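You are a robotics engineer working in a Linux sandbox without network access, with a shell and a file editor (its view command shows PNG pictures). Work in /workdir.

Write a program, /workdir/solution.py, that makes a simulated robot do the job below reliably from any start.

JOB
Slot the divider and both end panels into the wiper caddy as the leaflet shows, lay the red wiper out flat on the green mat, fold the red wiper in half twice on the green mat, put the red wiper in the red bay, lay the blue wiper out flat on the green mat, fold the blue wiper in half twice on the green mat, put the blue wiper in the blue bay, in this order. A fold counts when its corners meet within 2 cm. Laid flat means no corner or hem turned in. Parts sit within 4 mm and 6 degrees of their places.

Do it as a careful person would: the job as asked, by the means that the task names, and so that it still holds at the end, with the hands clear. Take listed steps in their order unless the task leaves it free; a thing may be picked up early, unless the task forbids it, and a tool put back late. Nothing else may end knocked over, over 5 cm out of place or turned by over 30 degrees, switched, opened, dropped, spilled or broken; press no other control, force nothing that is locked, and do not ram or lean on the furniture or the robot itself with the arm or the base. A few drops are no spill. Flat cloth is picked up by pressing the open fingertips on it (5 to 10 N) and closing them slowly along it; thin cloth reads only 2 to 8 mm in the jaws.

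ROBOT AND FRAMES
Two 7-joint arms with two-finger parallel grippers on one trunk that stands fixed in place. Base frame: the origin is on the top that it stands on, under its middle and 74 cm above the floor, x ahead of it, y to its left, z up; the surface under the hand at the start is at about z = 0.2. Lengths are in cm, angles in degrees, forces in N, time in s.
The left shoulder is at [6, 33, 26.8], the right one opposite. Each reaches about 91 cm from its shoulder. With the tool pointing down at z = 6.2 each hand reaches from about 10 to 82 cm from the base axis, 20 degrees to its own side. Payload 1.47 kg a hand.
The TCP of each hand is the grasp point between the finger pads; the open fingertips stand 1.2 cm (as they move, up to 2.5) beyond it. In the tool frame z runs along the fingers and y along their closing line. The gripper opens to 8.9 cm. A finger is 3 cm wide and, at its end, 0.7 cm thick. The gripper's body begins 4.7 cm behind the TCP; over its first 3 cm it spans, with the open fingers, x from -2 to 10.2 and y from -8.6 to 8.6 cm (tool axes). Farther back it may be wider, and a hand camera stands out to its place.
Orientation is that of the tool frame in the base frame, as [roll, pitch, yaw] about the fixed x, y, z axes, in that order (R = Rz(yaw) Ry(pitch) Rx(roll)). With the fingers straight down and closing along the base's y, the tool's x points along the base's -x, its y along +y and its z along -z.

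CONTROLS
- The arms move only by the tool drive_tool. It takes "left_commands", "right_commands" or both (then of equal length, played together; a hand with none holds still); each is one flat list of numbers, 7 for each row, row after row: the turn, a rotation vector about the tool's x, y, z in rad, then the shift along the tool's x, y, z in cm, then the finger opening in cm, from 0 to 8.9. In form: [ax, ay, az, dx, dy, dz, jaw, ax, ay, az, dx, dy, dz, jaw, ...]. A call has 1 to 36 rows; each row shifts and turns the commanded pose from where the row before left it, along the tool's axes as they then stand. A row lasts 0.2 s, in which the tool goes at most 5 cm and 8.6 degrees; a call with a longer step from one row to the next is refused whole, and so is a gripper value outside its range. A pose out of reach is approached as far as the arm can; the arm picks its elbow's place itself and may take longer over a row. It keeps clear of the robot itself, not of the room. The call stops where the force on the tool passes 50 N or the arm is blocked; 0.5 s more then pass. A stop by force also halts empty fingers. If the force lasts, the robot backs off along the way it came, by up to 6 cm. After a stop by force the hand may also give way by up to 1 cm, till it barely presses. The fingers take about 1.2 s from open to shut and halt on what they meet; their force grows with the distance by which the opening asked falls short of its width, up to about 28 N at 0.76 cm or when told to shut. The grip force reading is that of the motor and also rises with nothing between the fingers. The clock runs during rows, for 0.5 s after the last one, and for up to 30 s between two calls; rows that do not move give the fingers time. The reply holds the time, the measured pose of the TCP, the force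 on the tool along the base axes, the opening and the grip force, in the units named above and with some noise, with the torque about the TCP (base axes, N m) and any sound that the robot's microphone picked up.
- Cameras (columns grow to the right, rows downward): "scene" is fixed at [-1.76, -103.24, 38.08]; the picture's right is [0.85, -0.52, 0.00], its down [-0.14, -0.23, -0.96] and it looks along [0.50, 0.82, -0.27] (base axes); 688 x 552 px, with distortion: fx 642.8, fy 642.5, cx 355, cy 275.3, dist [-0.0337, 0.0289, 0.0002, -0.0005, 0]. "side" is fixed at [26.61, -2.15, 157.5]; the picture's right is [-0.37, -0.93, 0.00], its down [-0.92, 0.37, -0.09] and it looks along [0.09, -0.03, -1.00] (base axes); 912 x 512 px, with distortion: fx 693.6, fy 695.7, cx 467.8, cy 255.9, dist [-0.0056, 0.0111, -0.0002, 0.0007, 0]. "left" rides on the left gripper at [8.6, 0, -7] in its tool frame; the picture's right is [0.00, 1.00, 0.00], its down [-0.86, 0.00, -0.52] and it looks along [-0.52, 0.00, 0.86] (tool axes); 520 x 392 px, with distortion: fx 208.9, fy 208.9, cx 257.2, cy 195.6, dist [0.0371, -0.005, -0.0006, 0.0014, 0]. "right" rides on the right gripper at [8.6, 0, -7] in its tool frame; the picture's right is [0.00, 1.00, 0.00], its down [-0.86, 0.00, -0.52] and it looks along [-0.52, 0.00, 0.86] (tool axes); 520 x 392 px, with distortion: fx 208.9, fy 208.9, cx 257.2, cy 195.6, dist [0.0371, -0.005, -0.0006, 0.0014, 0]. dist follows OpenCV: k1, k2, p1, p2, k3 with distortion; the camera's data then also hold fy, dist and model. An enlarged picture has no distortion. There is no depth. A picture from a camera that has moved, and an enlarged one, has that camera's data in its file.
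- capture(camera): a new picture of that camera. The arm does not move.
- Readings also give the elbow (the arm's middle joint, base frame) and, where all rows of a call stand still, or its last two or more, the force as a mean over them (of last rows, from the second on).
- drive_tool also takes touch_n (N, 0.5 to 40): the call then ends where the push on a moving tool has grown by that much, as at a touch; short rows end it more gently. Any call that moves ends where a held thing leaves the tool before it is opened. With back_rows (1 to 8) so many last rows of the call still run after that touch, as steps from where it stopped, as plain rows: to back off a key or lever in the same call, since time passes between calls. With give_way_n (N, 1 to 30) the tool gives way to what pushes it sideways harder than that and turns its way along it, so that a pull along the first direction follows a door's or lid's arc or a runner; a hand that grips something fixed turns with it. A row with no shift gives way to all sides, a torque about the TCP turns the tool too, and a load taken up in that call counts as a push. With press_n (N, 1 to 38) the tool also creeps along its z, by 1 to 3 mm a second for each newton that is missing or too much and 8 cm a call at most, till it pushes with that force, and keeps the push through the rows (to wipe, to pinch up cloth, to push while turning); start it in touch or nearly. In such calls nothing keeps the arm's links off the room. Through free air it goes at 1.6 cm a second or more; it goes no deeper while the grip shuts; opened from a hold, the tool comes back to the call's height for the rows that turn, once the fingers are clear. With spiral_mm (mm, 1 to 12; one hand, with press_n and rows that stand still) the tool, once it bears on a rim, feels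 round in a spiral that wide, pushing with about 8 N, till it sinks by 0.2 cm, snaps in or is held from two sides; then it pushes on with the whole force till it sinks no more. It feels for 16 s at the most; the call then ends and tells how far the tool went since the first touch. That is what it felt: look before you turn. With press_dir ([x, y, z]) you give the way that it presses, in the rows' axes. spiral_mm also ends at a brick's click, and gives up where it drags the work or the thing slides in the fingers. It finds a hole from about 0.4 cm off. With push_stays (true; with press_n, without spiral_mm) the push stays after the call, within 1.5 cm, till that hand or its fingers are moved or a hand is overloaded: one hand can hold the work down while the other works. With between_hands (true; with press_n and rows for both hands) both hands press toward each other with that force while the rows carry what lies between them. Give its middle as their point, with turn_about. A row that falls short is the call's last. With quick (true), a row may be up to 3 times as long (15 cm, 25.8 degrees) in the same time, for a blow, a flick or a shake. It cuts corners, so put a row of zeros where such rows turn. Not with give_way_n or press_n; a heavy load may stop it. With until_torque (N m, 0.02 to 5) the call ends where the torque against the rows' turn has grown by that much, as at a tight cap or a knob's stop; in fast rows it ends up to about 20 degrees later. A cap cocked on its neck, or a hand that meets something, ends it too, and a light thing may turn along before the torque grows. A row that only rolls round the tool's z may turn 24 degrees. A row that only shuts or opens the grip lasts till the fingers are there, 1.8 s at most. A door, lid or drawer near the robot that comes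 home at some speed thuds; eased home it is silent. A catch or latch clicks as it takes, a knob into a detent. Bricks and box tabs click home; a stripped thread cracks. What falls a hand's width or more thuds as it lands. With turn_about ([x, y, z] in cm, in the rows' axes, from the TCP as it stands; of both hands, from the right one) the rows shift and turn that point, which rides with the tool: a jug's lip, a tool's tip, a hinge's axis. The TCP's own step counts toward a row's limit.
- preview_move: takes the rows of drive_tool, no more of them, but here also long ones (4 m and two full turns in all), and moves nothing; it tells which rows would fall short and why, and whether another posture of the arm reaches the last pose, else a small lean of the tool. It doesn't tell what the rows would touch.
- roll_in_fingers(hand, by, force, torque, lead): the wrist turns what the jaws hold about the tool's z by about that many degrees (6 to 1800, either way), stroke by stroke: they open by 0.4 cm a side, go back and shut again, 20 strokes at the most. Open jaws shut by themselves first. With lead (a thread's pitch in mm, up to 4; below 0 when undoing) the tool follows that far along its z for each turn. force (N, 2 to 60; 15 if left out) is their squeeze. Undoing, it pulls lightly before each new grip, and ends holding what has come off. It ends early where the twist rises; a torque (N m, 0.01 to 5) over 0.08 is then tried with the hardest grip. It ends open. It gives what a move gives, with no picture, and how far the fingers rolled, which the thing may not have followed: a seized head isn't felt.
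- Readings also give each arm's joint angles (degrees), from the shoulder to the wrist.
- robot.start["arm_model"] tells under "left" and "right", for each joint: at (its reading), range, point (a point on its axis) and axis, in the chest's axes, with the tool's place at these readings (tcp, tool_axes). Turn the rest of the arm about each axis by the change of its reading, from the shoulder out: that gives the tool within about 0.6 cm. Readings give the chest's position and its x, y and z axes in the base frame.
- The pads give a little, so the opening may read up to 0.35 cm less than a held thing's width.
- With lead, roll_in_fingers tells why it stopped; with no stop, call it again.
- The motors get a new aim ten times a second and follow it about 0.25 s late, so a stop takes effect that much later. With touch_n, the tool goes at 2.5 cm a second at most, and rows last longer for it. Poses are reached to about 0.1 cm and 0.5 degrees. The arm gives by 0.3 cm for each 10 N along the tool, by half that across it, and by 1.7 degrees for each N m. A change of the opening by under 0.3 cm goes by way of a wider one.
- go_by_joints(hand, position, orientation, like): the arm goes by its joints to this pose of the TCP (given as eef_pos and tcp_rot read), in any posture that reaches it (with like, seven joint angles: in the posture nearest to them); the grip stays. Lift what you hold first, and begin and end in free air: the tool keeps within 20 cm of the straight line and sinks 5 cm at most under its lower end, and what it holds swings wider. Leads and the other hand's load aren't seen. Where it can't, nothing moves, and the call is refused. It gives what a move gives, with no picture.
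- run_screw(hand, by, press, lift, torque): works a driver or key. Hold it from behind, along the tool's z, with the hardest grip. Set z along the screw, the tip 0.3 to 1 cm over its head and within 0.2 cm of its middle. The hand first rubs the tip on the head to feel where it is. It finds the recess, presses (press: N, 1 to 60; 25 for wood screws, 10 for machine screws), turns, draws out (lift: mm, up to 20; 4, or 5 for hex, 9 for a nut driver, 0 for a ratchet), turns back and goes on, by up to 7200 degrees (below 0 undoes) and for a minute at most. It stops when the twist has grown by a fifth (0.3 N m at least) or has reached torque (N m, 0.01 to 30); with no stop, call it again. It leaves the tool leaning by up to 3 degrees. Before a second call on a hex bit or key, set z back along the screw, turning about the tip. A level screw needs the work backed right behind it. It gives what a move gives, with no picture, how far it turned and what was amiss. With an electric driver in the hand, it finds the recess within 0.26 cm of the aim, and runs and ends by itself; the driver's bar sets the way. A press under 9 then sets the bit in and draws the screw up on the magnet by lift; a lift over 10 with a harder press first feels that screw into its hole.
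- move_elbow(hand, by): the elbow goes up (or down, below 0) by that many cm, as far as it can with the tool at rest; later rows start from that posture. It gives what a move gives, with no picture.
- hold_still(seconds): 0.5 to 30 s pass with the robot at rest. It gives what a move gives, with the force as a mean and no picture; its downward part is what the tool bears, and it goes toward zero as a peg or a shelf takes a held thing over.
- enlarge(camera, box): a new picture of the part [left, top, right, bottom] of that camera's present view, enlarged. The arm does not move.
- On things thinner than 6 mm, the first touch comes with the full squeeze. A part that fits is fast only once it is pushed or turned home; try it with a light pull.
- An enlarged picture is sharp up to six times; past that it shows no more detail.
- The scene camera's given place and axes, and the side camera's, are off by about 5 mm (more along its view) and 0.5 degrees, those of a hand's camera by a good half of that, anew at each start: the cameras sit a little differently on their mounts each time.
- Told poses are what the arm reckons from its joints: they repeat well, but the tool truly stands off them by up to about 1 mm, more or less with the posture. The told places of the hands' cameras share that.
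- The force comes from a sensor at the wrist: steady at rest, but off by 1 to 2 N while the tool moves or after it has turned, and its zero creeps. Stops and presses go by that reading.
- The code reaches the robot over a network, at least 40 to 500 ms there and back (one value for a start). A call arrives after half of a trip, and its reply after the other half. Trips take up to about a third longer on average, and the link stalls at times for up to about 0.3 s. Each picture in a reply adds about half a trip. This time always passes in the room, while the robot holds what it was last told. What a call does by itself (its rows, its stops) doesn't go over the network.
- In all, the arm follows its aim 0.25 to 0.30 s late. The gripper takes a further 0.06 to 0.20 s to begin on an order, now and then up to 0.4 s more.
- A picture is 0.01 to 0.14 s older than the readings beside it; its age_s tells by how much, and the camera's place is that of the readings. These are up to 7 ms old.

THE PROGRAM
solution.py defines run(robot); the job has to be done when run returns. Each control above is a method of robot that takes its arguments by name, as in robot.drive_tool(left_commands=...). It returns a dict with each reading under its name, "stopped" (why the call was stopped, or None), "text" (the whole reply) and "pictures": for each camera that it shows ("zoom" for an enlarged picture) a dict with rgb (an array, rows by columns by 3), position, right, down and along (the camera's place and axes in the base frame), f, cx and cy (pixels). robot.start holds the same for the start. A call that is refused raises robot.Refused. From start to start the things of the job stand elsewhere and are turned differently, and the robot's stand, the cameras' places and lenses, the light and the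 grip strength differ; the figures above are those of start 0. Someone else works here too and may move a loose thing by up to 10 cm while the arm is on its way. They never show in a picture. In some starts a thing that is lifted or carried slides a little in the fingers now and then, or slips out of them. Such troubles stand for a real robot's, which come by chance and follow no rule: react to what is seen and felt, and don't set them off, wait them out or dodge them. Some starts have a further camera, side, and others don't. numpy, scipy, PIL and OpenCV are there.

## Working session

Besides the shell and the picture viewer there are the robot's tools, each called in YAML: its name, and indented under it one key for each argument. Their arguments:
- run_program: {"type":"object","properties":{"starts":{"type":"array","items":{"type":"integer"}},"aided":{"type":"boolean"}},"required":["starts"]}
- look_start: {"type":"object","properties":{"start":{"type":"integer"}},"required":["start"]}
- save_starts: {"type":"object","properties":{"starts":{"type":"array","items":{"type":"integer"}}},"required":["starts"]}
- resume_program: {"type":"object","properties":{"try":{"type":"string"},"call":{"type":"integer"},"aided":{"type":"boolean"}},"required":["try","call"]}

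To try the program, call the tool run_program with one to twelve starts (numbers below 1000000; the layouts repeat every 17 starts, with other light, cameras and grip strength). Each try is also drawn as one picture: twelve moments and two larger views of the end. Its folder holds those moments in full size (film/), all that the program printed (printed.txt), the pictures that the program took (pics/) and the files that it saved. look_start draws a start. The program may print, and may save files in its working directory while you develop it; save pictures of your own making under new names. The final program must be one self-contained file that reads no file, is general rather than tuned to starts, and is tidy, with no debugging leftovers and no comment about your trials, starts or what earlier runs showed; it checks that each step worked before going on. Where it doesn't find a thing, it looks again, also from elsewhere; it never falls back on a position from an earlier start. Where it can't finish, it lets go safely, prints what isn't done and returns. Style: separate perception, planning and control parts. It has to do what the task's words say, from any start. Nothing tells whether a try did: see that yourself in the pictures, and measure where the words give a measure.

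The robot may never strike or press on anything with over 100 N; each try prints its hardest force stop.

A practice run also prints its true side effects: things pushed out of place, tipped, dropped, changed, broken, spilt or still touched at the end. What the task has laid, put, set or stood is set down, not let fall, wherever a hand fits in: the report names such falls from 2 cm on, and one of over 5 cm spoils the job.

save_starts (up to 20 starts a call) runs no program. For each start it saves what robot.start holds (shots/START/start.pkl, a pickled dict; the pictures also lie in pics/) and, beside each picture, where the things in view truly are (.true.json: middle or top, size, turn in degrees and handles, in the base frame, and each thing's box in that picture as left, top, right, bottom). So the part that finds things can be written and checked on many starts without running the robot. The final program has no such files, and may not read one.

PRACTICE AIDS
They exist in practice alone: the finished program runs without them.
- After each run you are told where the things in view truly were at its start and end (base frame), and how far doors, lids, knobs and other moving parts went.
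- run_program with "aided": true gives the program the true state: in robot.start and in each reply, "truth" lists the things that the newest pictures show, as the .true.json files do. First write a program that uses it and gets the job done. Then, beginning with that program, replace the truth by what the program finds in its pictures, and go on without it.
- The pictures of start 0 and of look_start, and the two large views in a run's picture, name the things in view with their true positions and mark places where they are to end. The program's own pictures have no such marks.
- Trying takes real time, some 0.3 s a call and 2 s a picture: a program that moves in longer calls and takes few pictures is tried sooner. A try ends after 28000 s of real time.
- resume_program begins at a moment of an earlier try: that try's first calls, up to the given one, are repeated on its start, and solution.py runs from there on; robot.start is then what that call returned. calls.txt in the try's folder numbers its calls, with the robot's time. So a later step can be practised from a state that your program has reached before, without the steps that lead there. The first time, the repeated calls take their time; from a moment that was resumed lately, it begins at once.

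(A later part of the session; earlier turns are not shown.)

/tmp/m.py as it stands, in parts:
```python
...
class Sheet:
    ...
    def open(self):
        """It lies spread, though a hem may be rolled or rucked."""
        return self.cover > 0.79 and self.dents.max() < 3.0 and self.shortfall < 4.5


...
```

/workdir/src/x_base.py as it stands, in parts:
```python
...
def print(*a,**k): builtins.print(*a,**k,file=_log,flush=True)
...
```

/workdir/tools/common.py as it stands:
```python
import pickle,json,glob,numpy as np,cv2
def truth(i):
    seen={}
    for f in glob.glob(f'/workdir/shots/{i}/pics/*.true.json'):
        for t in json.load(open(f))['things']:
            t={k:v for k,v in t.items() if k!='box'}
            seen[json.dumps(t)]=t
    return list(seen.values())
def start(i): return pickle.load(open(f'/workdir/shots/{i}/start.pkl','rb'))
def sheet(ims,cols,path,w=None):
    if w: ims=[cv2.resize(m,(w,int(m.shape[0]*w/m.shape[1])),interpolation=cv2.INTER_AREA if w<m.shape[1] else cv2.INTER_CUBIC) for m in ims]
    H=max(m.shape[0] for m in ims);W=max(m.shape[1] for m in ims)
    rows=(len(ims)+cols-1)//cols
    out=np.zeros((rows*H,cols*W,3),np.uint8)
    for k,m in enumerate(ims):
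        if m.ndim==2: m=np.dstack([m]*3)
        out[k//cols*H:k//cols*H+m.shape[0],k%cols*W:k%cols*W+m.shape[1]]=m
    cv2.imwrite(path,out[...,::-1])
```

```bash
cd /workdir; cat tools/mock.py; ls runs | tail -50 | tr '\n' ' '; ls exp | tr '\n' ' '
```

```text
import sys,os,importlib.util; sys.path.insert(0,'/workdir/tools')
from common import *
from scipy.spatial.transform import Rotation as R
os.makedirs('/tmp/mock',exist_ok=True); os.chdir('/tmp/mock')
spec=importlib.util.spec_from_file_location('sol','/workdir/solution.py'); S=importlib.util.module_from_spec(spec); sys.modules['sol']=S; spec.loader.exec_module(S)
class Mock:
    class Refused(Exception): pass
    def __init__(s,i):
        s.start=start(i); s.T=truth(i); s.t=0; s.p={h:np.array(s.start[h+'_eef_pos']) for h in S.HANDS}; s.R={h:R.from_euler('xyz',s.start[h+'_tcp_rot'],degrees=True) for h in S.HANDS}
        s.j={h:8.9 for h in S.HANDS}; s.stage={'red':0,'blue':0}; s.cad=np.array(s.get('wiper caddy')[0]['centre'][:2]); s.cloth={}; s.held=None
        for c in s.stage: m=np.array(s.get(c+' wiper')[0]['centre'][:2]); s.cloth[c]=m+np.array([[8,-9],[8,-2],[5,5],[-2,9],[-7,2],[-4,-6],[1,-9]])
    def get(s,n): return [t for t in s.T if t['name']==n]
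    def reply(s,stop=None):
        r={'t':s.t,'stopped':stop,'text':'t: ','pictures':{}}
        for h in S.HANDS: r.update({h+'_eef_pos':s.p[h].tolist(),h+'_tcp_rot':s.R[h].as_euler('xyz',degrees=True).tolist(),h+'_opening':max(s.j[h],.36),h+'_force':[0,0,0],h+'_moment':[0,0,0],h+'_grip_force':1,h+'_joint angles':[0,0,0,0,0,0,float(S.wrap(S.SIDE[h]*(S.pose_from(s.p[h],s.R[h],np.zeros(7))[3]-S.azimuth(h,s.p[h]))-180))]})
        return r
    def drive_tool(s,**k):
        for h in S.HANDS:
            if h+'_commands' in k:
                rows=np.reshape(k[h+'_commands'],(-1,7)); assert 1<=len(rows)<=36; q=3 if k.get('quick') else 1
                for r in rows:
                    assert np.linalg.norm(r[3:6])<=5*q and np.degrees(np.linalg.norm(r[:3]))<=8.6*q,r
                    s.p[h]=s.p[h]+s.R[h].apply(r[3:6]); s.R[h]=s.R[h]*R.from_rotvec(r[:3])
                    if s.j[h]>0 and r[6]==0 and s.p[h][2]>4: s.held=min([t for t in s.T if t['name'].startswith('caddy ')],key=lambda t:np.linalg.norm(t['centre'][:2]-s.p[h][:2]))
                    if s.held and s.j[h]==0 and r[6]>0: (s.held.update(centre=[s.p[h][0],s.cad[1],3],yaw=90,foot_top_z=[.6,0]) if abs(s.p[h][1]-s.cad[1])<9 else s.held.update(centre=[s.p[h][0],s.p[h][1],3],yaw=float(S.heading(s.R[h].apply([1,0,0]))))); s.held=None
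                    s.j[h]=r[6]
        s.t+=.2*len(rows)+.6; return s.reply()
    def go_by_joints(s,hand,position,orientation,like):
        s.p[hand]=np.array(position); s.R[hand]=R.from_euler('xyz',orientation,degrees=True); s.t+=4; return s.reply()
    def preview_move(s,**k): return {'text':'every row is in reach'}
    def pic(s,h,f,cx,cy):
        ax=s.R[h].apply([[0,1,0],[-.857,0,-.515],[-.515,0,.857]]); o=s.p[h]+s.R[h].apply([8.6,0,-7]); im=np.full((392,520,3),110,np.uint8)
        def poly(P,z,col):
            P=np.array(P,float); P=P if P.shape[1]==3 else S.lift(P,z); P=np.concatenate([np.linspace(a,b,20) for a,b in zip(P,np.roll(P,-1,0))]); c=(P-o)@ax.T; c[:,2]=np.maximum(c[:,2],1)
            cv2.fillPoly(im,[np.int32(np.clip(c[:,:2]/c[:,2:]*f+[cx,cy],-9000,9000)*16)],col,cv2.LINE_AA,4)
        Q=np.array([[-1,-1],[1,-1],[1,1],[-1,1]]); poly(s.cad+[5.8,22]+Q*[25.8,32.5],.2,(55,90,60)); poly(s.cad+Q*[19.5,9.3],.6,(125,125,125))
        poly(s.cad+[-8.9,0]+Q*[5.5,6.5],.6,(170,60,50)); poly(s.cad+[8.9,0]+Q*[5.5,6.5],.6,(55,90,150))
        L=s.get('wiper caddy leaflet')[0]; F=S.Frame(np.array(L['centre'][:2]),L['yaw']%180-90); poly(S.lift(F.out(Q*[9.6,21]),[.2,20,20,.2]),0,(200,190,170))
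        for t in s.T:
            if t['name'].startswith('caddy '):
                F=S.Frame(np.array(t['centre'][:2]),t['yaw']); z=t['foot_top_z'][0]; H=t['size'][2]; poly(F.out(Q*[7.5,1.4]),z+.25,(190,190,190)); poly(S.lift(F.out(Q*[8.9,0]),[z,z,z+H,z+H]),0,(90,90,90)); poly(F.out(Q*[8.9,.15]),z+H,(230,230,230))
        for c,col in (('red',(170,60,55)),('blue',(55,90,150))): poly(s.cloth[c],.45,col)
        return dict(rgb=im,position=o,right=ax[0],down=ax[1],along=ax[2],f=f,cx=cx,cy=cy)
    def tr(s): return [dict(name=c+' wiper',own_corners=np.c_[s.corn.get(c,s.cloth[c][:4] if len(s.cloth[c])>3 else s.cloth[c][[0,1,2,2]]),[.3,.5,.7,.9]].tolist(),lies_open=True,top_z=1) for c in s.cloth]
    corn={}
    def capture(s,camera): return {'truth':s.tr(),'pictures':{camera:s.pic(camera,209,257,196)}}
    def enlarge(s,camera,box):
        if camera=='scene': camera='left'
        k=520/(box[2]-box[0]); return {'truth':s.tr(),'pictures':{'zoom':s.pic(camera,209*k,(257-box[0])*k,(196-box[1])*k)}}
M=Mock(int(sys.argv[1])); Q=np.array([[-1,-1],[1,-1],[1,1],[-1,1.]])
def hook(name,fn,before=False):
    if not hasattr(S.Job,name): return
    f=getattr(S.Job,name)
    def g(self,*a,**k):
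        if before: fn(self,a,None)
        r=f(self,*a,**k)
        if not before: fn(self,a,r)
        return r
    setattr(S.Job,name,g)
def setc(c,P): M.cloth[c]=P; M.last=c; M.corn.pop(c,None)
sp=lambda j:j.table.spot()[0]
hook('lay_from_tip',lambda j,a,r:setc(a[0],j.table.mat.frame.out([[15,0],[8.5,-25],[15,-37],[21.5,-25]])))
def spr(j,a,r):
    if not r: return
    n=M.stage[a[0]]; M.stage[a[0]]+=1
    setc(a[0],sp(j).out([[[-9,0],[9,-18],[9,18]],Q*[12.5,13.75]+[-4,0] if a[0]=='red' else Q*[13.75,12.6]][min(n,1)]))
hook('lay_from_pair',spr)
def sl(j,a,r):
    if r: setc(a[0],j.table.sighted[a[0]]+Q*13.75)
hook('slide',sl)
hook('fold',lambda j,a,r:setc(a[0],S.Frame(j.table.sighted[a[0]],float(S.heading(r))).out(Q*[6.9,13.75 if S.STATE['stage']==1 else 6.9])))
hook('stow',lambda j,a,r:setc(a[0],j.table.bay(a[0]).out(Q*(7 if not os.environ.get('BAD') else 8.8))))
hook('unstow',lambda j,a,r:setc(a[0],sp(j).out(Q*7)))
if os.environ.get('CURL'): hook('slide',lambda j,a,r:r and setc(a[0],j.table.sighted[a[0]]+np.array([[-13.75,-13.75],[13.75,-13.75],[13.75,12.2],[12.2,13.75],[-13.75,13.75]])))
if hasattr(S,'experiment'):
    M.cloth['red']=np.array([37.1,-1.7])+Q*[6.9 if os.environ.get('STRIP')=='1' else 13.75,6.9 if os.environ.get('STRIP')=='2' else 13.75]; M.last='red'
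S.run(M); print(open('log.txt').read())
032_start5 032_start8 033_start13 034_start13 035_start13 036_start13 037_start13 038_start13 039_start13 040_start13 041_start0 041_start1 041_start10 041_start12 041_start2 041_start3 041_start4 041_start5 041_start6 041_start7 041_start8 041_start9 042_start13 043_start13 044_start13 045_start13 046_start0 046_start1 046_start10 046_start12 046_start14 046_start15 046_start2 046_start3 046_start4 046_start6 046_start7 046_start8 047_start5000 047_start5001 047_start5002 047_start5003 047_start5004 047_start5005 047_start5006 047_start5007 047_start5008 047_start5009 047_start5010 047_start5011 e1.py e10.py e11.py e12.py e13.py e14.py e15.py e16.py e2.py e3.py e4.py e5.py e6.py e7.py e8.py e9.py f1.py f2.py f3.py f4.py g1.py g2.py g3.py h1.py k1.py m1.py m2.py m3.py m4.py m5.py m6.py n1.py n2.py n3.py n4.py p1.py r13.py 
```

```bash
cd /workdir; grep -h -E "folded2|RESULT bay|folded3|lifted #|layover 2" runs/046_start*/log.txt runs/041_start*/log.txt | cut -c1-330 | sed 's/depths.*true/true/' | head -90
```

```text
 740.1   layover 2 ahead [-0.5, 0.9] {'left': ([38.6, 27.6], 41, 0.28), 'right': ([28.8, 21.6], -144, 0.19)}
 742.3    lifted #42 [0.28, 0.19]
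 770.2   folded2 #44 misfit 6.6 true [[-6.4, -6.8, 0.5], [-6.9, -6.8, 0.3], [-6.2, -4.2, 0.3], [-5.6, -5.1, 0.3]] GAPS [0.5, 1.1, 1.8, 2.1, 2.6, 2.7]
 733.7   layover 2 ahead [-1.0, -0.1] {'right': ([35.6, -9.8], 125, 0.32), 'left': ([34.9, 1.8], 140, 0.24)}
 735.7    lifted #46 [0.32, 0.24]
 792.3   layover 2 ahead [-1.0, 0.0] {'left': ([37.6, 4.3], 132, 0.37), 'right': ([37.4, -7.4], 130, 0.22)}
 794.4    lifted #47 [0.37, 0.22]
 822.6   folded2 #49 misfit 0.8 true [[-6.8, -7.2, 0.3], [-6.5, -5.8, 2.2], [-6.6, -6.5, 0.3], [-7.1, -5.9, 0.3]] GAPS [0.7, 0.8, 1.3, 2.0, 2.0, 2.4]
 841.8   folded3 #52 misfit 0.9 true [[-7.0, -7.0, 0.3], [-6.8, -5.6, 2.2], [-6.8, -6.3, 0.3], [-7.3, -5.7, 0.3]] GAPS [0.7, 0.8, 1.3, 2.0, 2.0, 2.4]
 881.9   bay_content RESULT bay #57 [15.0, 14.2] [7.9, 8.5] GAPS [0.4, 1.3, 1.3, 1.9, 2.3, 2.6] TRUE [[26.5, -26.1, 1.2], [27.6, -26.2, 2.7], [26.6, -24.9, 0.7], [27.0, -24.9, 0.9]] open 0.24 top 4.5 sides [1.9, 2.6, 0.4, 1.3] max 2.6
1259.1   layover 2 ahead [1.0, -0.0] {'left': ([37.5, 4.2], 130, 0.3), 'right': ([37.1, -7.2], 132, 0.22)}
1261.5    lifted #76 [0.3, 0.18]
1282.7   folded2 #78 misfit 8.4 true [[-8.2, 4.3, 0.3], [-8.7, 3.5, 0.3], [-9.2, 4.8, 1.0], [-8.2, 4.1, 1.7]] GAPS [0.9, 1.3, 1.4, 1.4, 1.6, 1.6]
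 511.6   layover 2 ahead [-1.0, 0.0] {'right': ([36.1, 12.3], 148, 0.36), 'left': ([36.4, 23.7], 105, 0.21)}
 513.6    lifted #31 [0.36, 0.21]
 535.6   folded2 #33 misfit 0.8 true [[-6.8, 6.3, 1.0], [-6.9, 6.9, 0.9], [-6.7, 6.2, 0.4], [-6.0, 6.1, 0.3]] GAPS [0.6, 0.6, 0.7, 0.9, 1.1, 1.3]
 553.5   folded3 #36 misfit 0.9 true [[-7.0, 6.3, 1.0], [-7.0, 6.9, 0.9], [-6.9, 6.2, 0.4], [-6.2, 6.1, 0.3]] GAPS [0.6, 0.6, 0.7, 0.9, 1.1, 1.3]
 593.2   bay_content RESULT bay #41 [15.1, 15.2] [7.6, 8.7] GAPS [0.3, 1.2, 1.4, 1.5, 1.8, 1.9] TRUE [[39.9, -11.8, 1.5], [39.3, -10.5, 2.0], [38.7, -10.5, 1.0], [38.7, -10.5, 0.7]] open 0.26 top 3.5 sides [1.5, 1.2, 0.3, 1.9] max 1.9
 618.5   layover 2 ahead [-1.0, -0.0] {'right': ([37.0, -3.1], 132, 0.39), 'left': ([36.6, 8.6], 130, 0.23)}
 620.4    lifted #41 [0.35, 0.23]
 645.4   folded2 #43 misfit 1.2 true [[-6.5, 6.6, 0.3], [-6.9, 6.5, 1.1], [-7.1, 7.3, 1.0], [-6.7, 6.6, 0.4]] GAPS [0.2, 0.7, 0.8, 0.9, 1.0, 1.2]
 653.6   folded3 #46 misfit 1.2 true [[-6.5, 6.6, 0.3], [-6.9, 6.5, 1.1], [-7.1, 7.3, 1.0], [-6.7, 6.6, 0.4]] GAPS [0.2, 0.7, 0.8, 0.9, 1.0, 1.2]
 690.4   bay_content RESULT bay #51 [14.2, 15.1] [7.4, 8.7] GAPS [0.7, 0.7, 0.9, 0.9, 1.0, 1.1] TRUE [[38.7, -30.4, 0.8], [38.6, -30.6, 1.5], [38.8, -29.7, 1.5], [38.4, -29.8, 0.7]] open 0.26 top 2.6 sides [0.7, 0.9, 0.9, 0.7] max 1.1
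1152.2   layover 2 ahead [1.0, -0.0] {'left': ([37.0, 3.6], 133, 0.35), 'right': ([36.8, -8.1], 130, 0.2)}
1154.1    lifted #78 [0.35, 0.2]
1174.9   folded2 #80 misfit 0.9 true [[-6.7, 6.4, 0.4], [-6.7, 5.9, 1.6], [-7.0, 5.7, 1.5], [-6.2, 6.1, 0.3]] GAPS [0.4, 0.6, 1.3, 1.3, 1.4, 1.5]
1183.6   folded3 #83 misfit 0.9 true [[-6.7, 6.4, 0.4], [-6.7, 5.9, 1.6], [-6.9, 5.7, 1.5], [-6.2, 6.2, 0.3]] GAPS [0.4, 0.6, 1.3, 1.3, 1.4, 1.5]
1225.2   bay_content RESULT bay #88 [15.4, 14.7] [7.8, 7.9] GAPS [0.6, 1.3, 1.5, 1.9, 2.5, 2.6] TRUE [[56.1, -28.2, 0.9], [56.5, -28.7, 2.0], [57.7, -30.1, 1.6], [55.8, -28.7, 0.7]] open 0.27 top 2.8 sides [1.3, 1.9, 2.5, 0.6] max 2.6
 512.7   layover 2 ahead [-1.0, 0.0] {'left': ([32.2, 4.1], 135, 0.35), 'right': ([31.7, -7.5], 137, 0.19)}
 514.5    lifted #31 [0.35, 0.19]
 544.1   folded2 #33 misfit 1.2 true [[-6.8, -6.9, 0.8], [-6.6, -6.7, 0.6], [-6.2, -6.6, 0.3], [-5.7, -7.0, 1.1]] GAPS [0.3, 0.5, 0.8, 1.0, 1.1, 1.1]
 560.4   folded3 #36 misfit 1.2 true [[-6.9, -6.9, 0.8], [-6.7, -6.7, 0.6], [-6.3, -6.6, 0.3], [-5.8, -7.0, 1.1]] GAPS [0.3, 0.5, 0.8, 1.0, 1.1, 1.1]
 600.5   bay_content RESULT bay #41 [15.4, 14.4] [7.6, 8.4] GAPS [0.4, 0.9, 1.1, 1.5, 1.5, 1.8] TRUE [[21.7, -24.1, 1.4], [21.6, -24.4, 1.1], [21.3, -25.4, 0.7], [21.2, -25.8, 1.5]] open 0.25 top 3.6 sides [0.4, 1.1, 0.9, 1.8] max 1.8
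1119.7   layover 2 ahead [1.0, -0.0] {'left': ([32.0, 4.1], 136, 0.35), 'right': ([31.6, -7.0], 138, 0.26)}
1121.6    lifted #69 [0.35, 0.19]
1146.0   folded2 #71 misfit 0.9 true [[-7.0, 6.8, 0.3], [-5.1, 5.2, 0.3], [-6.4, 6.1, 1.4], [-7.1, 6.6, 0.5]] GAPS [0.3, 1.3, 1.4, 1.9, 2.5, 2.5]
1163.1   folded3 #74 misfit 0.9 true [[-6.9, 6.8, 0.3], [-5.1, 5.2, 0.3], [-6.3, 6.1, 1.4], [-7.1, 6.6, 0.5]] GAPS [0.3, 1.3, 1.4, 1.9, 2.5, 2.5]
1201.7   bay_content RESULT bay #79 [14.3, 15.0] [7.4, 7.5] GAPS [1.1, 2.4, 3.1, 3.4, 3.8, 4.0] TRUE [[52.5, -23.6, 0.7], [49.9, -25.2, 0.7], [52.4, -27.1, 2.1], [51.5, -23.4, 1.0]] open 0.26 top 4.7 sides [3.1, 3.4, 4.0, 1.1] max 4.0
1451.4   layover 2 ahead [-0.2, -1.0] {'right': ([35.3, -12.1], 45, 0.4), 'left': ([23.7, -10.3], -121, 0.2)}
1453.4    lifted #77 [0.4, 0.2]
1478.5   folded2 #79 misfit 1.7 true [[-7.3, 6.9, 0.8], [-6.9, 6.4, 0.7], [-6.3, 6.5, 0.3], [-7.0, 6.5, 1.0]] GAPS [0.3, 0.6, 0.7, 0.7, 1.0, 1.2]
1491.6   folded3 #82 misfit 1.7 true [[-7.2, 7.0, 0.8], [-6.8, 6.4, 0.7], [-6.2, 6.5, 0.3], [-6.9, 6.5, 1.0]] GAPS [0.3, 0.6, 0.7, 0.7, 1.0, 1.2]
1529.3   bay_content RESULT bay #87 [14.2, 15.7] [8.0, 8.7] GAPS [0.5, 0.8, 1.2, 1.4, 1.6, 1.7] TRUE [[33.1, -42.6, 1.4], [32.7, -42.9, 1.3], [33.5, -44.1, 0.7], [33.1, -44.0, 1.4]] open 0.26 top 3.1 sides [0.5, 1.6, 0.8, 1.4] max 1.7
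 584.0   layover 2 ahead [-1.0, 0.0] {'left': ([37.2, 3.3], 131, 0.24), 'right': ([36.7, -8.2], 131, 0.2)}
 585.9    lifted #38 [0.24, 0.2]
 608.7   folded2 #40 misfit 1.2 true [[-7.0, -4.4, 0.3], [-6.9, -5.8, 0.3], [-6.6, -7.0, 0.3], [-6.2, -6.8, 1.0]] GAPS [0.8, 1.2, 1.4, 1.4, 2.6, 2.6]
 621.2   folded3 #43 misfit 1.1 true [[-7.3, -4.2, 0.3], [-7.2, -5.6, 0.3], [-6.9, -6.8, 0.3], [-6.5, -6.5, 1.0]] GAPS [0.8, 1.2, 1.4, 1.4, 2.6, 2.6]
 660.5   bay_content RESULT bay #48 [15.3, 15.3] [7.6, 8.2] GAPS [1.1, 1.3, 1.4, 2.7, 2.8, 3.9] TRUE [[26.8, -29.2, 0.8], [26.9, -27.8, 0.7], [25.9, -28.6, 1.0], [25.1, -31.0, 2.0]] open 0.27 top 4.1 sides [1.4, 1.3, 2.7, 2.8] max 3.9
 537.3   folded2 #34 misfit 13.1 true [[-5.8, -12.5, 0.9], [-6.6, 12.0, 1.5], [-6.7, 13.4, 0.3], [-5.3, -13.7, 0.3]] GAPS [1.4, 1.8, 24.6, 25.8, 26.0, 27.1]
 564.0   layover 2 ahead [-1.0, 0.1] {'left': ([36.5, 1.6], 131, 0.41), 'right': ([35.5, -9.7], 133, 0.19)}
 565.8    lifted #35 [0.41, 0.19]
 586.2   folded2 #37 misfit 2.5 true [[-5.2, -7.5, 0.5], [-5.8, -6.3, 1.9], [-7.5, -6.0, 0.9], [-7.5, -5.9, 0.7]] GAPS [0.2, 1.9, 2.0, 2.1, 2.7, 2.8]
1000.8   folded2 #66 misfit 12.3 true [[-6.7, -12.5, 0.3], [-6.0, 11.7, 1.1], [-6.4, 12.6, 1.1], [-5.9, -12.8, 0.4]] GAPS [0.9, 1.0, 24.2, 24.6, 25.1, 25.5]
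1035.8   layover 2 ahead [0.5, -0.9] {'right': ([32.7, 24.2], -146, 0.59), 'left': ([42.6, 30.1], 35, 0.31)}
1038.2    lifted #67 [0.59, 0.31]
1060.0   folded2 #69 misfit 0.9 true [[-6.5, -6.9, 0.3], [-5.8, -6.7, 1.3], [-6.5, -7.2, 1.7], [-4.8, -5.0, 0.4]] GAPS [0.9, 1.2, 1.4, 2.2, 2.5, 3.1]
1073.4   folded3 #72 misfit 1.1 true [[-6.8, -6.6, 0.3], [-6.1, -6.5, 1.3], [-6.8, -7.0, 1.7], [-5.1, -4.8, 0.4]] GAPS [0.9, 1.2, 1.4, 2.2, 2.5, 3.1]
1109.9   bay_content RESULT bay #74 [14.5, 14.2] [7.5, 7.5] GAPS [1.4, 1.6, 2.0, 4.0, 4.4, 5.7] TRUE [[25.5, 1.2, 0.7], [26.4, 0.6, 1.9], [30.4, -1.1, 2.6], [26.9, -0.2, 0.9]] open 0.25 top 3.9 sides [1.6, 4.4, 4.0, 2.0] max 5.7
 545.7   folded2 #32 misfit 13.2 true [[-5.5, -14.2, 0.3], [-6.6, 13.3, 0.6], [-6.2, 13.2, 1.0], [-7.2, -11.4, 0.4]] GAPS [0.6, 3.4, 24.6, 24.6, 27.4, 27.5]
 599.1   folded2 #34 misfit 10.5 true [[-5.5, -13.7, 0.3], [-6.7, 11.3, 0.4], [-6.1, 11.9, 0.7], [-7.6, -9.2, 0.3]] GAPS [0.9, 5.0, 20.5, 21.1, 25.0, 25.6]
1001.2   folded2 #53 misfit 9.7 true [[-4.5, -15.3, 0.3], [-6.6, 11.2, 1.5], [-6.9, 10.6, 1.3], [-5.0, -13.1, 1.6]] GAPS [0.7, 2.6, 23.8, 24.3, 26.0, 26.6]
 585.4   folded2 #35 misfit 13.1 true [[-6.6, 13.7, 0.3], [-6.4, 12.6, 0.5], [-5.9, -12.7, 0.6], [-5.8, -13.5, 0.3]] GAPS [0.9, 1.1, 25.3, 26.1, 26.4, 27.2]
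 631.1   folded2 #37 misfit 11.3 true [[-7.3, 12.6, 0.3], [-7.0, 11.6, 0.5], [-7.3, -10.9, 0.4], [-6.7, -12.4, 0.3]] GAPS [1.0, 1.7, 22.5, 23.4, 24.0, 25.0]
 921.0   folded2 #53 misfit 13.5 true [[-6.9, -12.5, 0.9], [-6.5, -13.9, 0.7], [-6.7, 13.5, 0.4], [-6.5, 12.1, 1.2]] GAPS [1.5, 1.6, 24.6, 26.0, 26.0, 27.4]
 961.3   folded2 #55 misfit 11.1 true [[-7.5, -11.8, 0.8], [-7.4, -12.4, 0.6], [-7.7, 12.1, 0.3], [-7.1, 11.1, 1.2]] GAPS [0.6, 1.5, 22.9, 23.5, 23.9, 24.5]
1136.2   layover 2 ahead [-1.0, -0.0] {'right': ([37.0, -3.5], 132, 0.43), 'left': ([36.8, 8.7], 129, 0.2)}
1138.0    lifted #64 [0.43, 0.2]
1161.3   folded2 #66 misfit 1.6 true [[-7.2, 7.2, 1.4], [-7.0, 6.3, 1.0], [-5.8, 7.1, 1.0], [-6.3, 6.8, 2.2]] GAPS [1.0, 1.3, 1.3, 1.4, 1.5, 1.5]
1173.2   folded3 #69 misfit 1.5 true [[-7.2, 7.2, 1.4], [-7.0, 6.3, 1.0], [-5.8, 7.1, 1.0], [-6.2, 6.8, 2.2]] GAPS [1.0, 1.3, 1.3, 1.4, 1.5, 1.5]
1206.8   bay_content RESULT bay #71 [20.8, 16.6] [9.4, 14.0] GAPS [1.2, 4.1, 13.8, 14.1, 14.9, 15.4] TRUE [[29.4, -22.2, 7.8], [26.3, -22.7, 5.2], [39.6, -29.0, 0.8], [38.7, -29.8, 1.0]] open 0.29 top 8.6 sides [4.1, 15.4, 1.2, 13.8] max 15.4
 620.6   folded2 #35 misfit 13.2 true [[-5.8, -13.5, 0.3], [-5.6, 13.4, 0.3], [-6.3, 12.3, 0.3], [-6.4, -11.0, 0.3]] GAPS [1.4, 2.6, 23.2, 24.4, 25.8, 26.9]
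 648.0   layover 2 ahead [-1.0, -0.0] {'right': ([32.5, -2.9], 136, 0.38), 'left': ([32.0, 8.6], 136, 0.48)}
 650.3    lifted #36 [0.38, 0.26]
 671.1   folded2 #38 misfit 4.9 true [[-5.7, 7.6, 0.8], [-5.7, 7.4, 0.6], [-2.8, 8.5, 0.6], [-3.1, 7.4, 0.5]] GAPS [0.3, 1.1, 2.5, 2.6, 3.0, 3.1]
1026.3   folded2 #54 misfit 12.4 true [[-6.2, -13.0, 0.3], [-5.7, -12.0, 0.5], [-5.1, 14.3, 1.9], [-5.5, 13.8, 0.3]] GAPS [1.1, 1.7, 25.8, 26.3, 26.8, 27.3]
1074.5   folded2 #56 misfit 11.7 true [[-6.6, -12.6, 0.3], [-6.1, -11.5, 0.5], [-6.3, 12.7, 1.5], [-6.4, 12.7, 0.3]] GAPS [1.2, 1.2, 24.2, 24.2, 25.3, 25.3]
1107.6   layover 2 ahead [-1.0, -0.0] {'left': ([36.5, 3.6], 134, 0.33), 'right': ([36.6, -7.3], 130, 0.2)}
1109.8    lifted #57 [0.29, 0.2]
1136.7   folded2 #59 misfit 1.6 true [[-6.1, -7.1, 0.8], [-1.1, -5.6, 0.6], [-6.8, -7.0, 1.7], [-7.3, -6.2, 0.3]] GAPS [1.1, 1.5, 1.7, 5.3, 6.0, 6.3]
1155.8   folded3 #62 misfit 1.4 true [[-5.8, -6.7, 0.8], [-0.8, -5.2, 0.6], [-6.5, -6.7, 1.7], [-7.0, -5.9, 0.3]] GAPS [1.1, 1.5, 1.7, 5.3, 6.0, 6.3]
1196.2   bay_content RESULT bay #64 [15.1, 16.0] [9.0, 9.4] GAPS [1.7, 2.3, 2.9, 3.3, 4.0, 5.0] TRUE [[24.8, -26.7, 1.5], [25.6, -29.9, 1.4], [24.0, -27.8, 2.5], [26.2, -25.0, 0.7]] open 0.28 top 3.3 sides [3.3, 2.9, 4.0, 2.3] max 5.0
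1266.8   folded2 #55 misfit 3.9 true [[-5.4, 13.2, 1.1], [-5.2, -13.2, 1.1], [-5.5, -13.6, 0.4], [-5.7, 13.1, 0.3]] GAPS [0.9, 0.9, 26.3, 26.4, 26.7, 26.8]
 643.6   folded2 #35 misfit 13.5 true [[-5.7, -13.5, 0.3], [-6.0, 13.8, 0.7], [-5.8, 12.5, 1.3], [-6.0, -12.1, 0.6]] GAPS [1.4, 1.5, 24.6, 25.9, 26.0, 27.3]
 874.1   folded2 #47 misfit 13.6 true [[-6.2, -13.6, 0.3], [-5.6, 13.9, 0.7], [-5.6, 12.4, 1.3], [-6.2, -12.5, 0.6]] GAPS [1.2, 1.6, 24.9, 26.0, 26.4, 27.5]
 927.9   folded2 #49 misfit 12.0 true [[-6.7, -12.7, 0.3], [-6.2, 12.9, 0.7], [-6.3, 11.7, 1.4], [-6.5, -12.3, 0.7]] GAPS [0.6, 1.3, 24.0, 24.5, 25.2, 25.6]
 960.0   layover 2 ahead [0.1, 1.0] {'left': ([29.6, -10.8], -126, 0.35), 'right': ([40.5, -12.2], 39, 0.24)}
 962.2    lifted #50 [0.35, 0.24]
 985.6   folded2 #52 misfit 1.9 true [[-7.5, 6.7, 0.3], [-7.9, 3.7, 0.3], [-5.7, 3.6, 0.3], [-6.8, 5.2, 1.0]] GAPS [1.8, 2.0, 2.1, 2.2, 3.0, 3.6]
 996.6   folded3 #55 misfit 1.8 true [[-7.4, 6.7, 0.3], [-7.8, 3.7, 0.3], [-5.6, 3.6, 0.3], [-6.8, 5.2, 1.0]] GAPS [1.8, 2.0, 2.1, 2.2, 3.0, 3.6]
1042.3   bay_content RESULT bay #57 [15.9, 15.8] [8.7, 9.2] GAPS [2.2, 3.4, 12.5, 13.4, 13.5, 14.9] TRUE [[35.5, -58.6, 0.9], [34.1, -55.5, 0.7], [20.8, -56.8, 2.0], [22.0, -58.6, 1.8]] open 0.22 top 5.8 sides [3.4, 13.4, 2.2, 13.5] max 14.9
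```

```bash
cd /workdir; python - <<'E'
import re,glob,cv2,numpy as np
def calls(s):
    return [(int(l.split()[0]),float(l.split()[1]),l.split()[3]) for l in open(f'runs/047_start{s}/calls.txt') if l.strip()]
C=calls(5000)
for a,b in ((876,910),(1120,1150),(1210,1250),(1919,1953),(2313,2348)):
    print([(n,round(t-C[i-1][1],1)) for i,(n,t,k) in enumerate(C) if a<t<b and k=='drive_tool'])
C2=calls(5009)
print([(n,round(t-C2[i-1][1],1)) for i,(n,t,k) in enumerate(C2) if 456<t<500 and k=='drive_tool'])
ims=[]
for t0 in (908,1045,1149,1952,2347):
    n=[n for n,t,k in C if t>t0 and k=='enlarge'][0]
    im=cv2.imread(f'runs/047_start5000/pics/{n:03d}_zoom.png'); ims.append(cv2.resize(im,(480,400)))
n=[n for n,t,k in C if t<1008 and k=='enlarge'][-1]
ims.append(cv2.resize(cv2.imread(f'runs/047_start5000/pics/{n:03d}_zoom.png'),(480,400)))
cv2.imwrite('/tmp/miss.png',np.vstack([np.hstack(ims[:3]),np.hstack(ims[3:])]))
E
```

```text
[(510, 1.6), (514, 5.1), (515, 1.0), (516, 1.5), (517, 1.3), (518, 10.5), (519, 1.2), (520, 1.3), (521, 1.0)]
[(643, 0.9), (646, 1.7), (650, 5.6), (651, 1.1), (652, 1.5), (653, 1.3), (654, 6.4), (655, 1.1), (656, 1.3), (657, 1.0)]
[(697, 1.6), (701, 4.9), (702, 1.1), (703, 1.4), (704, 1.9), (705, 9.1), (706, 1.0), (707, 1.8), (708, 3.9), (709, 1.3)]
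[(1078, 1.8), (1082, 5.5), (1083, 1.2), (1084, 1.4), (1085, 1.3), (1086, 9.3), (1087, 1.1), (1088, 1.2)]
[(1329, 2.6), (1333, 5.3), (1334, 1.4), (1335, 1.4), (1336, 1.3), (1337, 9.8), (1338, 1.1), (1339, 1.3)]
[(266, 2.2), (269, 4.3), (270, 1.0), (271, 1.4), (272, 1.3), (273, 8.8), (274, 1.1), (275, 1.2), (276, 4.4), (277, 1.2), (278, 5.0), (279, 1.6), (280, 1.1)][ WARN:0@0.039] global loadsave.cpp:275 findDecoder imread_('runs/047_start5000/pics/530_zoom.png'): can't open/read file: check file path/integrity
Traceback (most recent call last):
  File "<stdin>", line 12, in <module>
cv2.error: OpenCV(4.12.0) /io/opencv/modules/imgproc/src/resize.cpp:4208: error: (-215:Assertion failed) !ssize.empty() in function 'resize'
```

View /tmp/miss.png

```text
The path /tmp/miss.png does not exist. Please provide a valid path.
```

```bash
cd /workdir; ls runs/047_start5000/pics/*.png | xargs -n1 basename | sort -n | tr '\n' ' '; python - <<'E'
import re,glob,cv2,os,numpy as np
C=[(int(l.split()[0]),float(l.split()[1]),l.split()[3]) for l in open(f'runs/047_start5000/calls.txt') if l.strip()]
have={int(os.path.basename(p).split('_')[0]):p for p in glob.glob('runs/047_start5000/pics/*_zoom.png')}
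T={n:t for n,t,k in C}
ims=[]
for t0 in (908,1045,1149,1952,2347):
    n=min([n for n in have if T.get(n,0)>t0],default=None)
    print(t0,n,T.get(n))
    ims.append(cv2.resize(cv2.imread(have[n]),(480,400)) if n else np.zeros((400,480,3),np.uint8))
n=max(n for n in have if T.get(n,1e9)<1008); print(n,T[n])
ims.append(cv2.resize(cv2.imread(have[n]),(480,400)))
cv2.imwrite('/tmp/miss.png',np.vstack([np.hstack(ims[:3]),np.hstack(ims[3:])]))
E
```

```text
000_left.png 000_right.png 000_scene.png 000_side.png 005_right.png 013_zoom.png 020_zoom.png 027_zoom.png 036_zoom.png 041_left.png 048_left.png 061_zoom.png 085_zoom.png 093_zoom.png 114_zoom.png 122_zoom.png 141_zoom.png 146_right.png 152_right.png 160_left.png 164_left.png 165_zoom.png 188_left.png 189_zoom.png 222_left.png 223_zoom.png 247_right.png 248_zoom.png 261_right.png 262_zoom.png 275_left.png 276_zoom.png 293_right.png 294_zoom.png 313_right.png 314_zoom.png 327_left.png 328_zoom.png 354_right.png 355_zoom.png 368_right.png 369_zoom.png 381_left.png 382_zoom.png 397_left.png 398_zoom.png 413_left.png 414_zoom.png 439_right.png 440_zoom.png 452_right.png 453_zoom.png 465_right.png 466_zoom.png 478_left.png 479_zoom.png 494_left.png 495_zoom.png 514_left.png 515_zoom.png 531_right.png 532_zoom.png 545_right.png 546_zoom.png 560_right.png 561_zoom.png 582_right.png 583_zoom.png 598_right.png 599_zoom.png 613_left.png 614_zoom.png 631_left.png 635_left.png 636_zoom.png 660_right.png 661_zoom.png 675_right.png 676_zoom.png 688_right.png 689_zoom.png 701_right.png 702_zoom.png 723_right.png 724_zoom.png 738_right.png 739_zoom.png 753_left.png 754_zoom.png 778_right.png 779_zoom.png 806_left.png 807_zoom.png 813_left.png 814_zoom.png 836_left.png 840_left.png 841_zoom.png 859_left.png 863_left.png 864_zoom.png 881_left.png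 885_left.png 886_zoom.png 916_left.png 917_zoom.png 942_left.png 943_zoom.png 967_right.png 968_zoom.png 980_left.png 981_zoom.png 998_right.png 1002_right.png 1003_zoom.png 1031_left.png 1032_zoom.png 1047_left.png 1048_zoom.png 1060_left.png 1061_zoom.png 1073_left.png 1074_zoom.png 1085_left.png 1086_zoom.png 1098_left.png 1099_zoom.png 1114_left.png 1115_zoom.png 1126_left.png 1127_zoom.png 1143_right.png 1144_zoom.png 1165_right.png 1166_zoom.png 1180_right.png 1181_zoom.png 1193_right.png 1194_zoom.png 1217_left.png 1218_zoom.png 1235_right.png 1236_zoom.png 1252_left.png 1253_zoom.png 1266_left.png 1267_zoom.png 1278_left.png 1279_zoom.png 1283_left.png 1284_zoom.png 1288_left.png 1289_zoom.png 1313_right.png 1314_zoom.png 1328_right.png 1329_zoom.png 1340_right.png 1341_zoom.png 1352_right.png 1353_zoom.png 1365_right.png 1366_zoom.png 1381_left.png 1382_zoom.png 1398_right.png 1399_zoom.png 1419_right.png 1420_zoom.png 1434_right.png 1435_zoom.png 1450_left.png 1451_zoom.png 1464_left.png 1465_zoom.png 1479_left.png 1480_zoom.png 1495_left.png 1496_zoom.png 1507_left.png 1508_zoom.png 1520_left.png 1521_zoom.png 908 532 927.6
1045 599 1059.0
1149 661 1160.2
1952 1099 1969.4
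2347 1341 2350.7
561 974.4
```

View /tmp/miss.png

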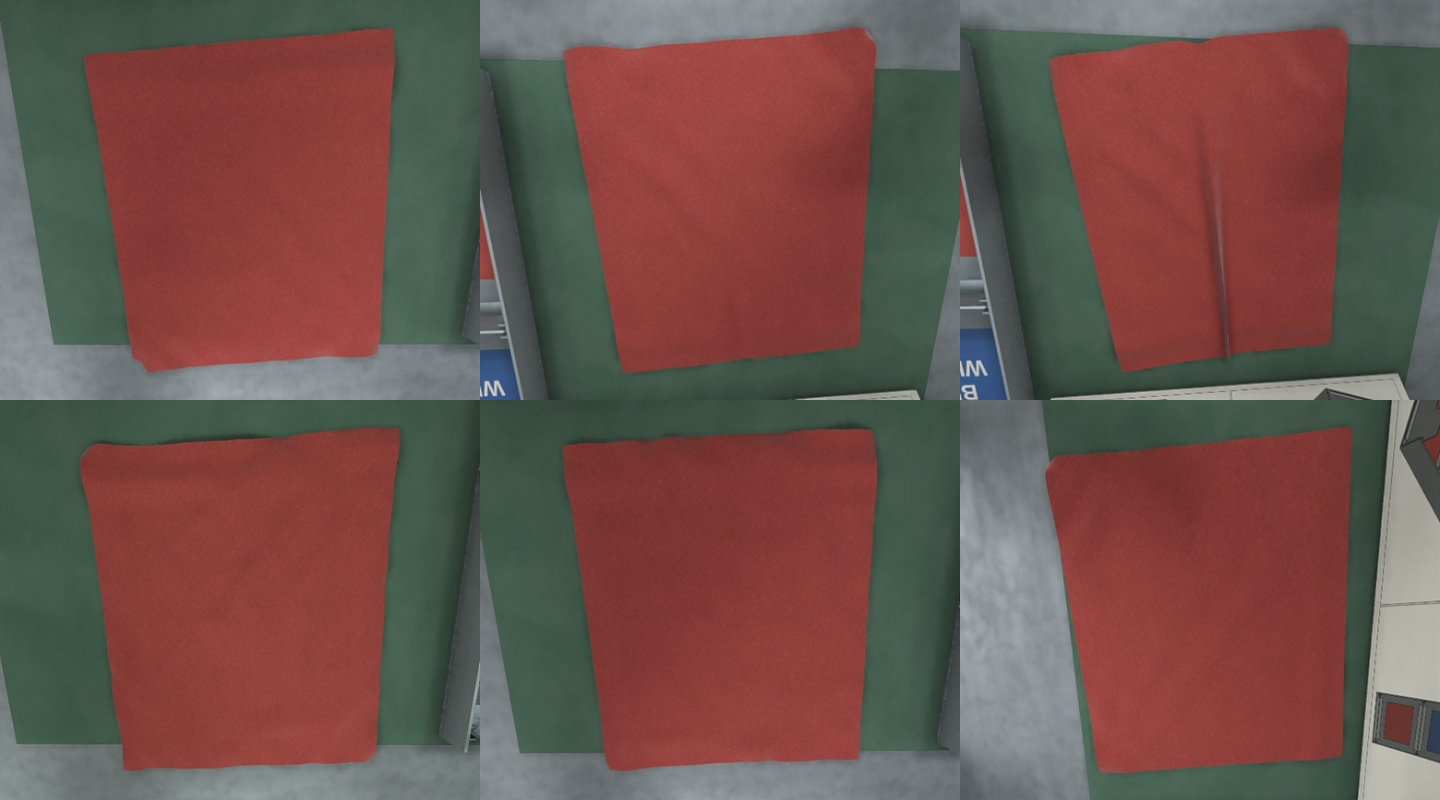

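```bash
cd /workdir; python - <<'E'
import re,glob,cv2,os,numpy as np
G={5001:(9.7,4.1),5002:(1.2,3.0),5003:(3.6,4.5),5006:(2.4,2.6),5007:(5.3,5.9),5008:(2.9,2.8),5009:(3.0,2.2),5010:(2.2,2.4),5011:(4.1,2.5)}
items=[]
for s,g in G.items():
    d=f'runs/047_start{s}'
    C=[(int(l.split()[0]),float(l.split()[1]),l.split()[3]) for l in open(d+'/calls.txt') if l.strip()]
    have=sorted((int(os.path.basename(p).split('_')[0]),p) for p in glob.glob(d+'/pics/*_zoom.png'))
    E=[(n,t) for n,t,k in C if k=='enlarge']
    assert len(E)==len(have),(len(E),len(have))
    P=open(d+'/printed.txt').read()
    for c,gap in zip(('red','blue'),g):
        t0=float(re.search(r'(\d+) s  Done: flatten, fold and stow the '+c,P).group(1))
        k=max(i for i,(n,t) in enumerate(E) if t<t0+1)
        items.append((gap,s,c,have[k][1],have[k-1][1]))
items.sort()
import pickle; pickle.dump(items,open('/tmp/items.pkl','wb'))
for name,idx in (('bay',3),('mat',4)):
    ims=[]
    for it in items:
        im=cv2.imread(it[idx]); 
        b,g_,r=[im[...,k].astype(int) for k in range(3)]
        m=((r-g_>40) if it[2]=='red' else (b-r>35)).astype(np.uint8)
        n,lab,st,ce=cv2.connectedComponentsWithStats(m)
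        h,w=m.shape
        k=1+np.argmax([st[i,4]/(1+np.hypot(ce[i][0]-w/2,ce[i][1]-h/2)/100) for i in range(1,n)])
        x,y,ww,hh=st[k,:4]; R=int(max(ww,hh)*.58); cx,cy=x+ww//2,y+hh//2
        im=cv2.copyMakeBorder(im,R,R,R,R,0)[cy:cy+2*R,cx:cx+2*R]
        im=cv2.resize(im,(330,330),interpolation=cv2.INTER_CUBIC); im=np.clip(im*1.4,0,255).astype(np.uint8)
        cv2.putText(im,f'{it[0]} {it[1]}',(4,20),0,.7,(0,255,255),2); ims.append(im)
    cv2.imwrite(f'/tmp/{name}.png',np.vstack([np.hstack(ims[i:i+6]) for i in range(0,18,6)]))
E
```

```text
(no output)
```

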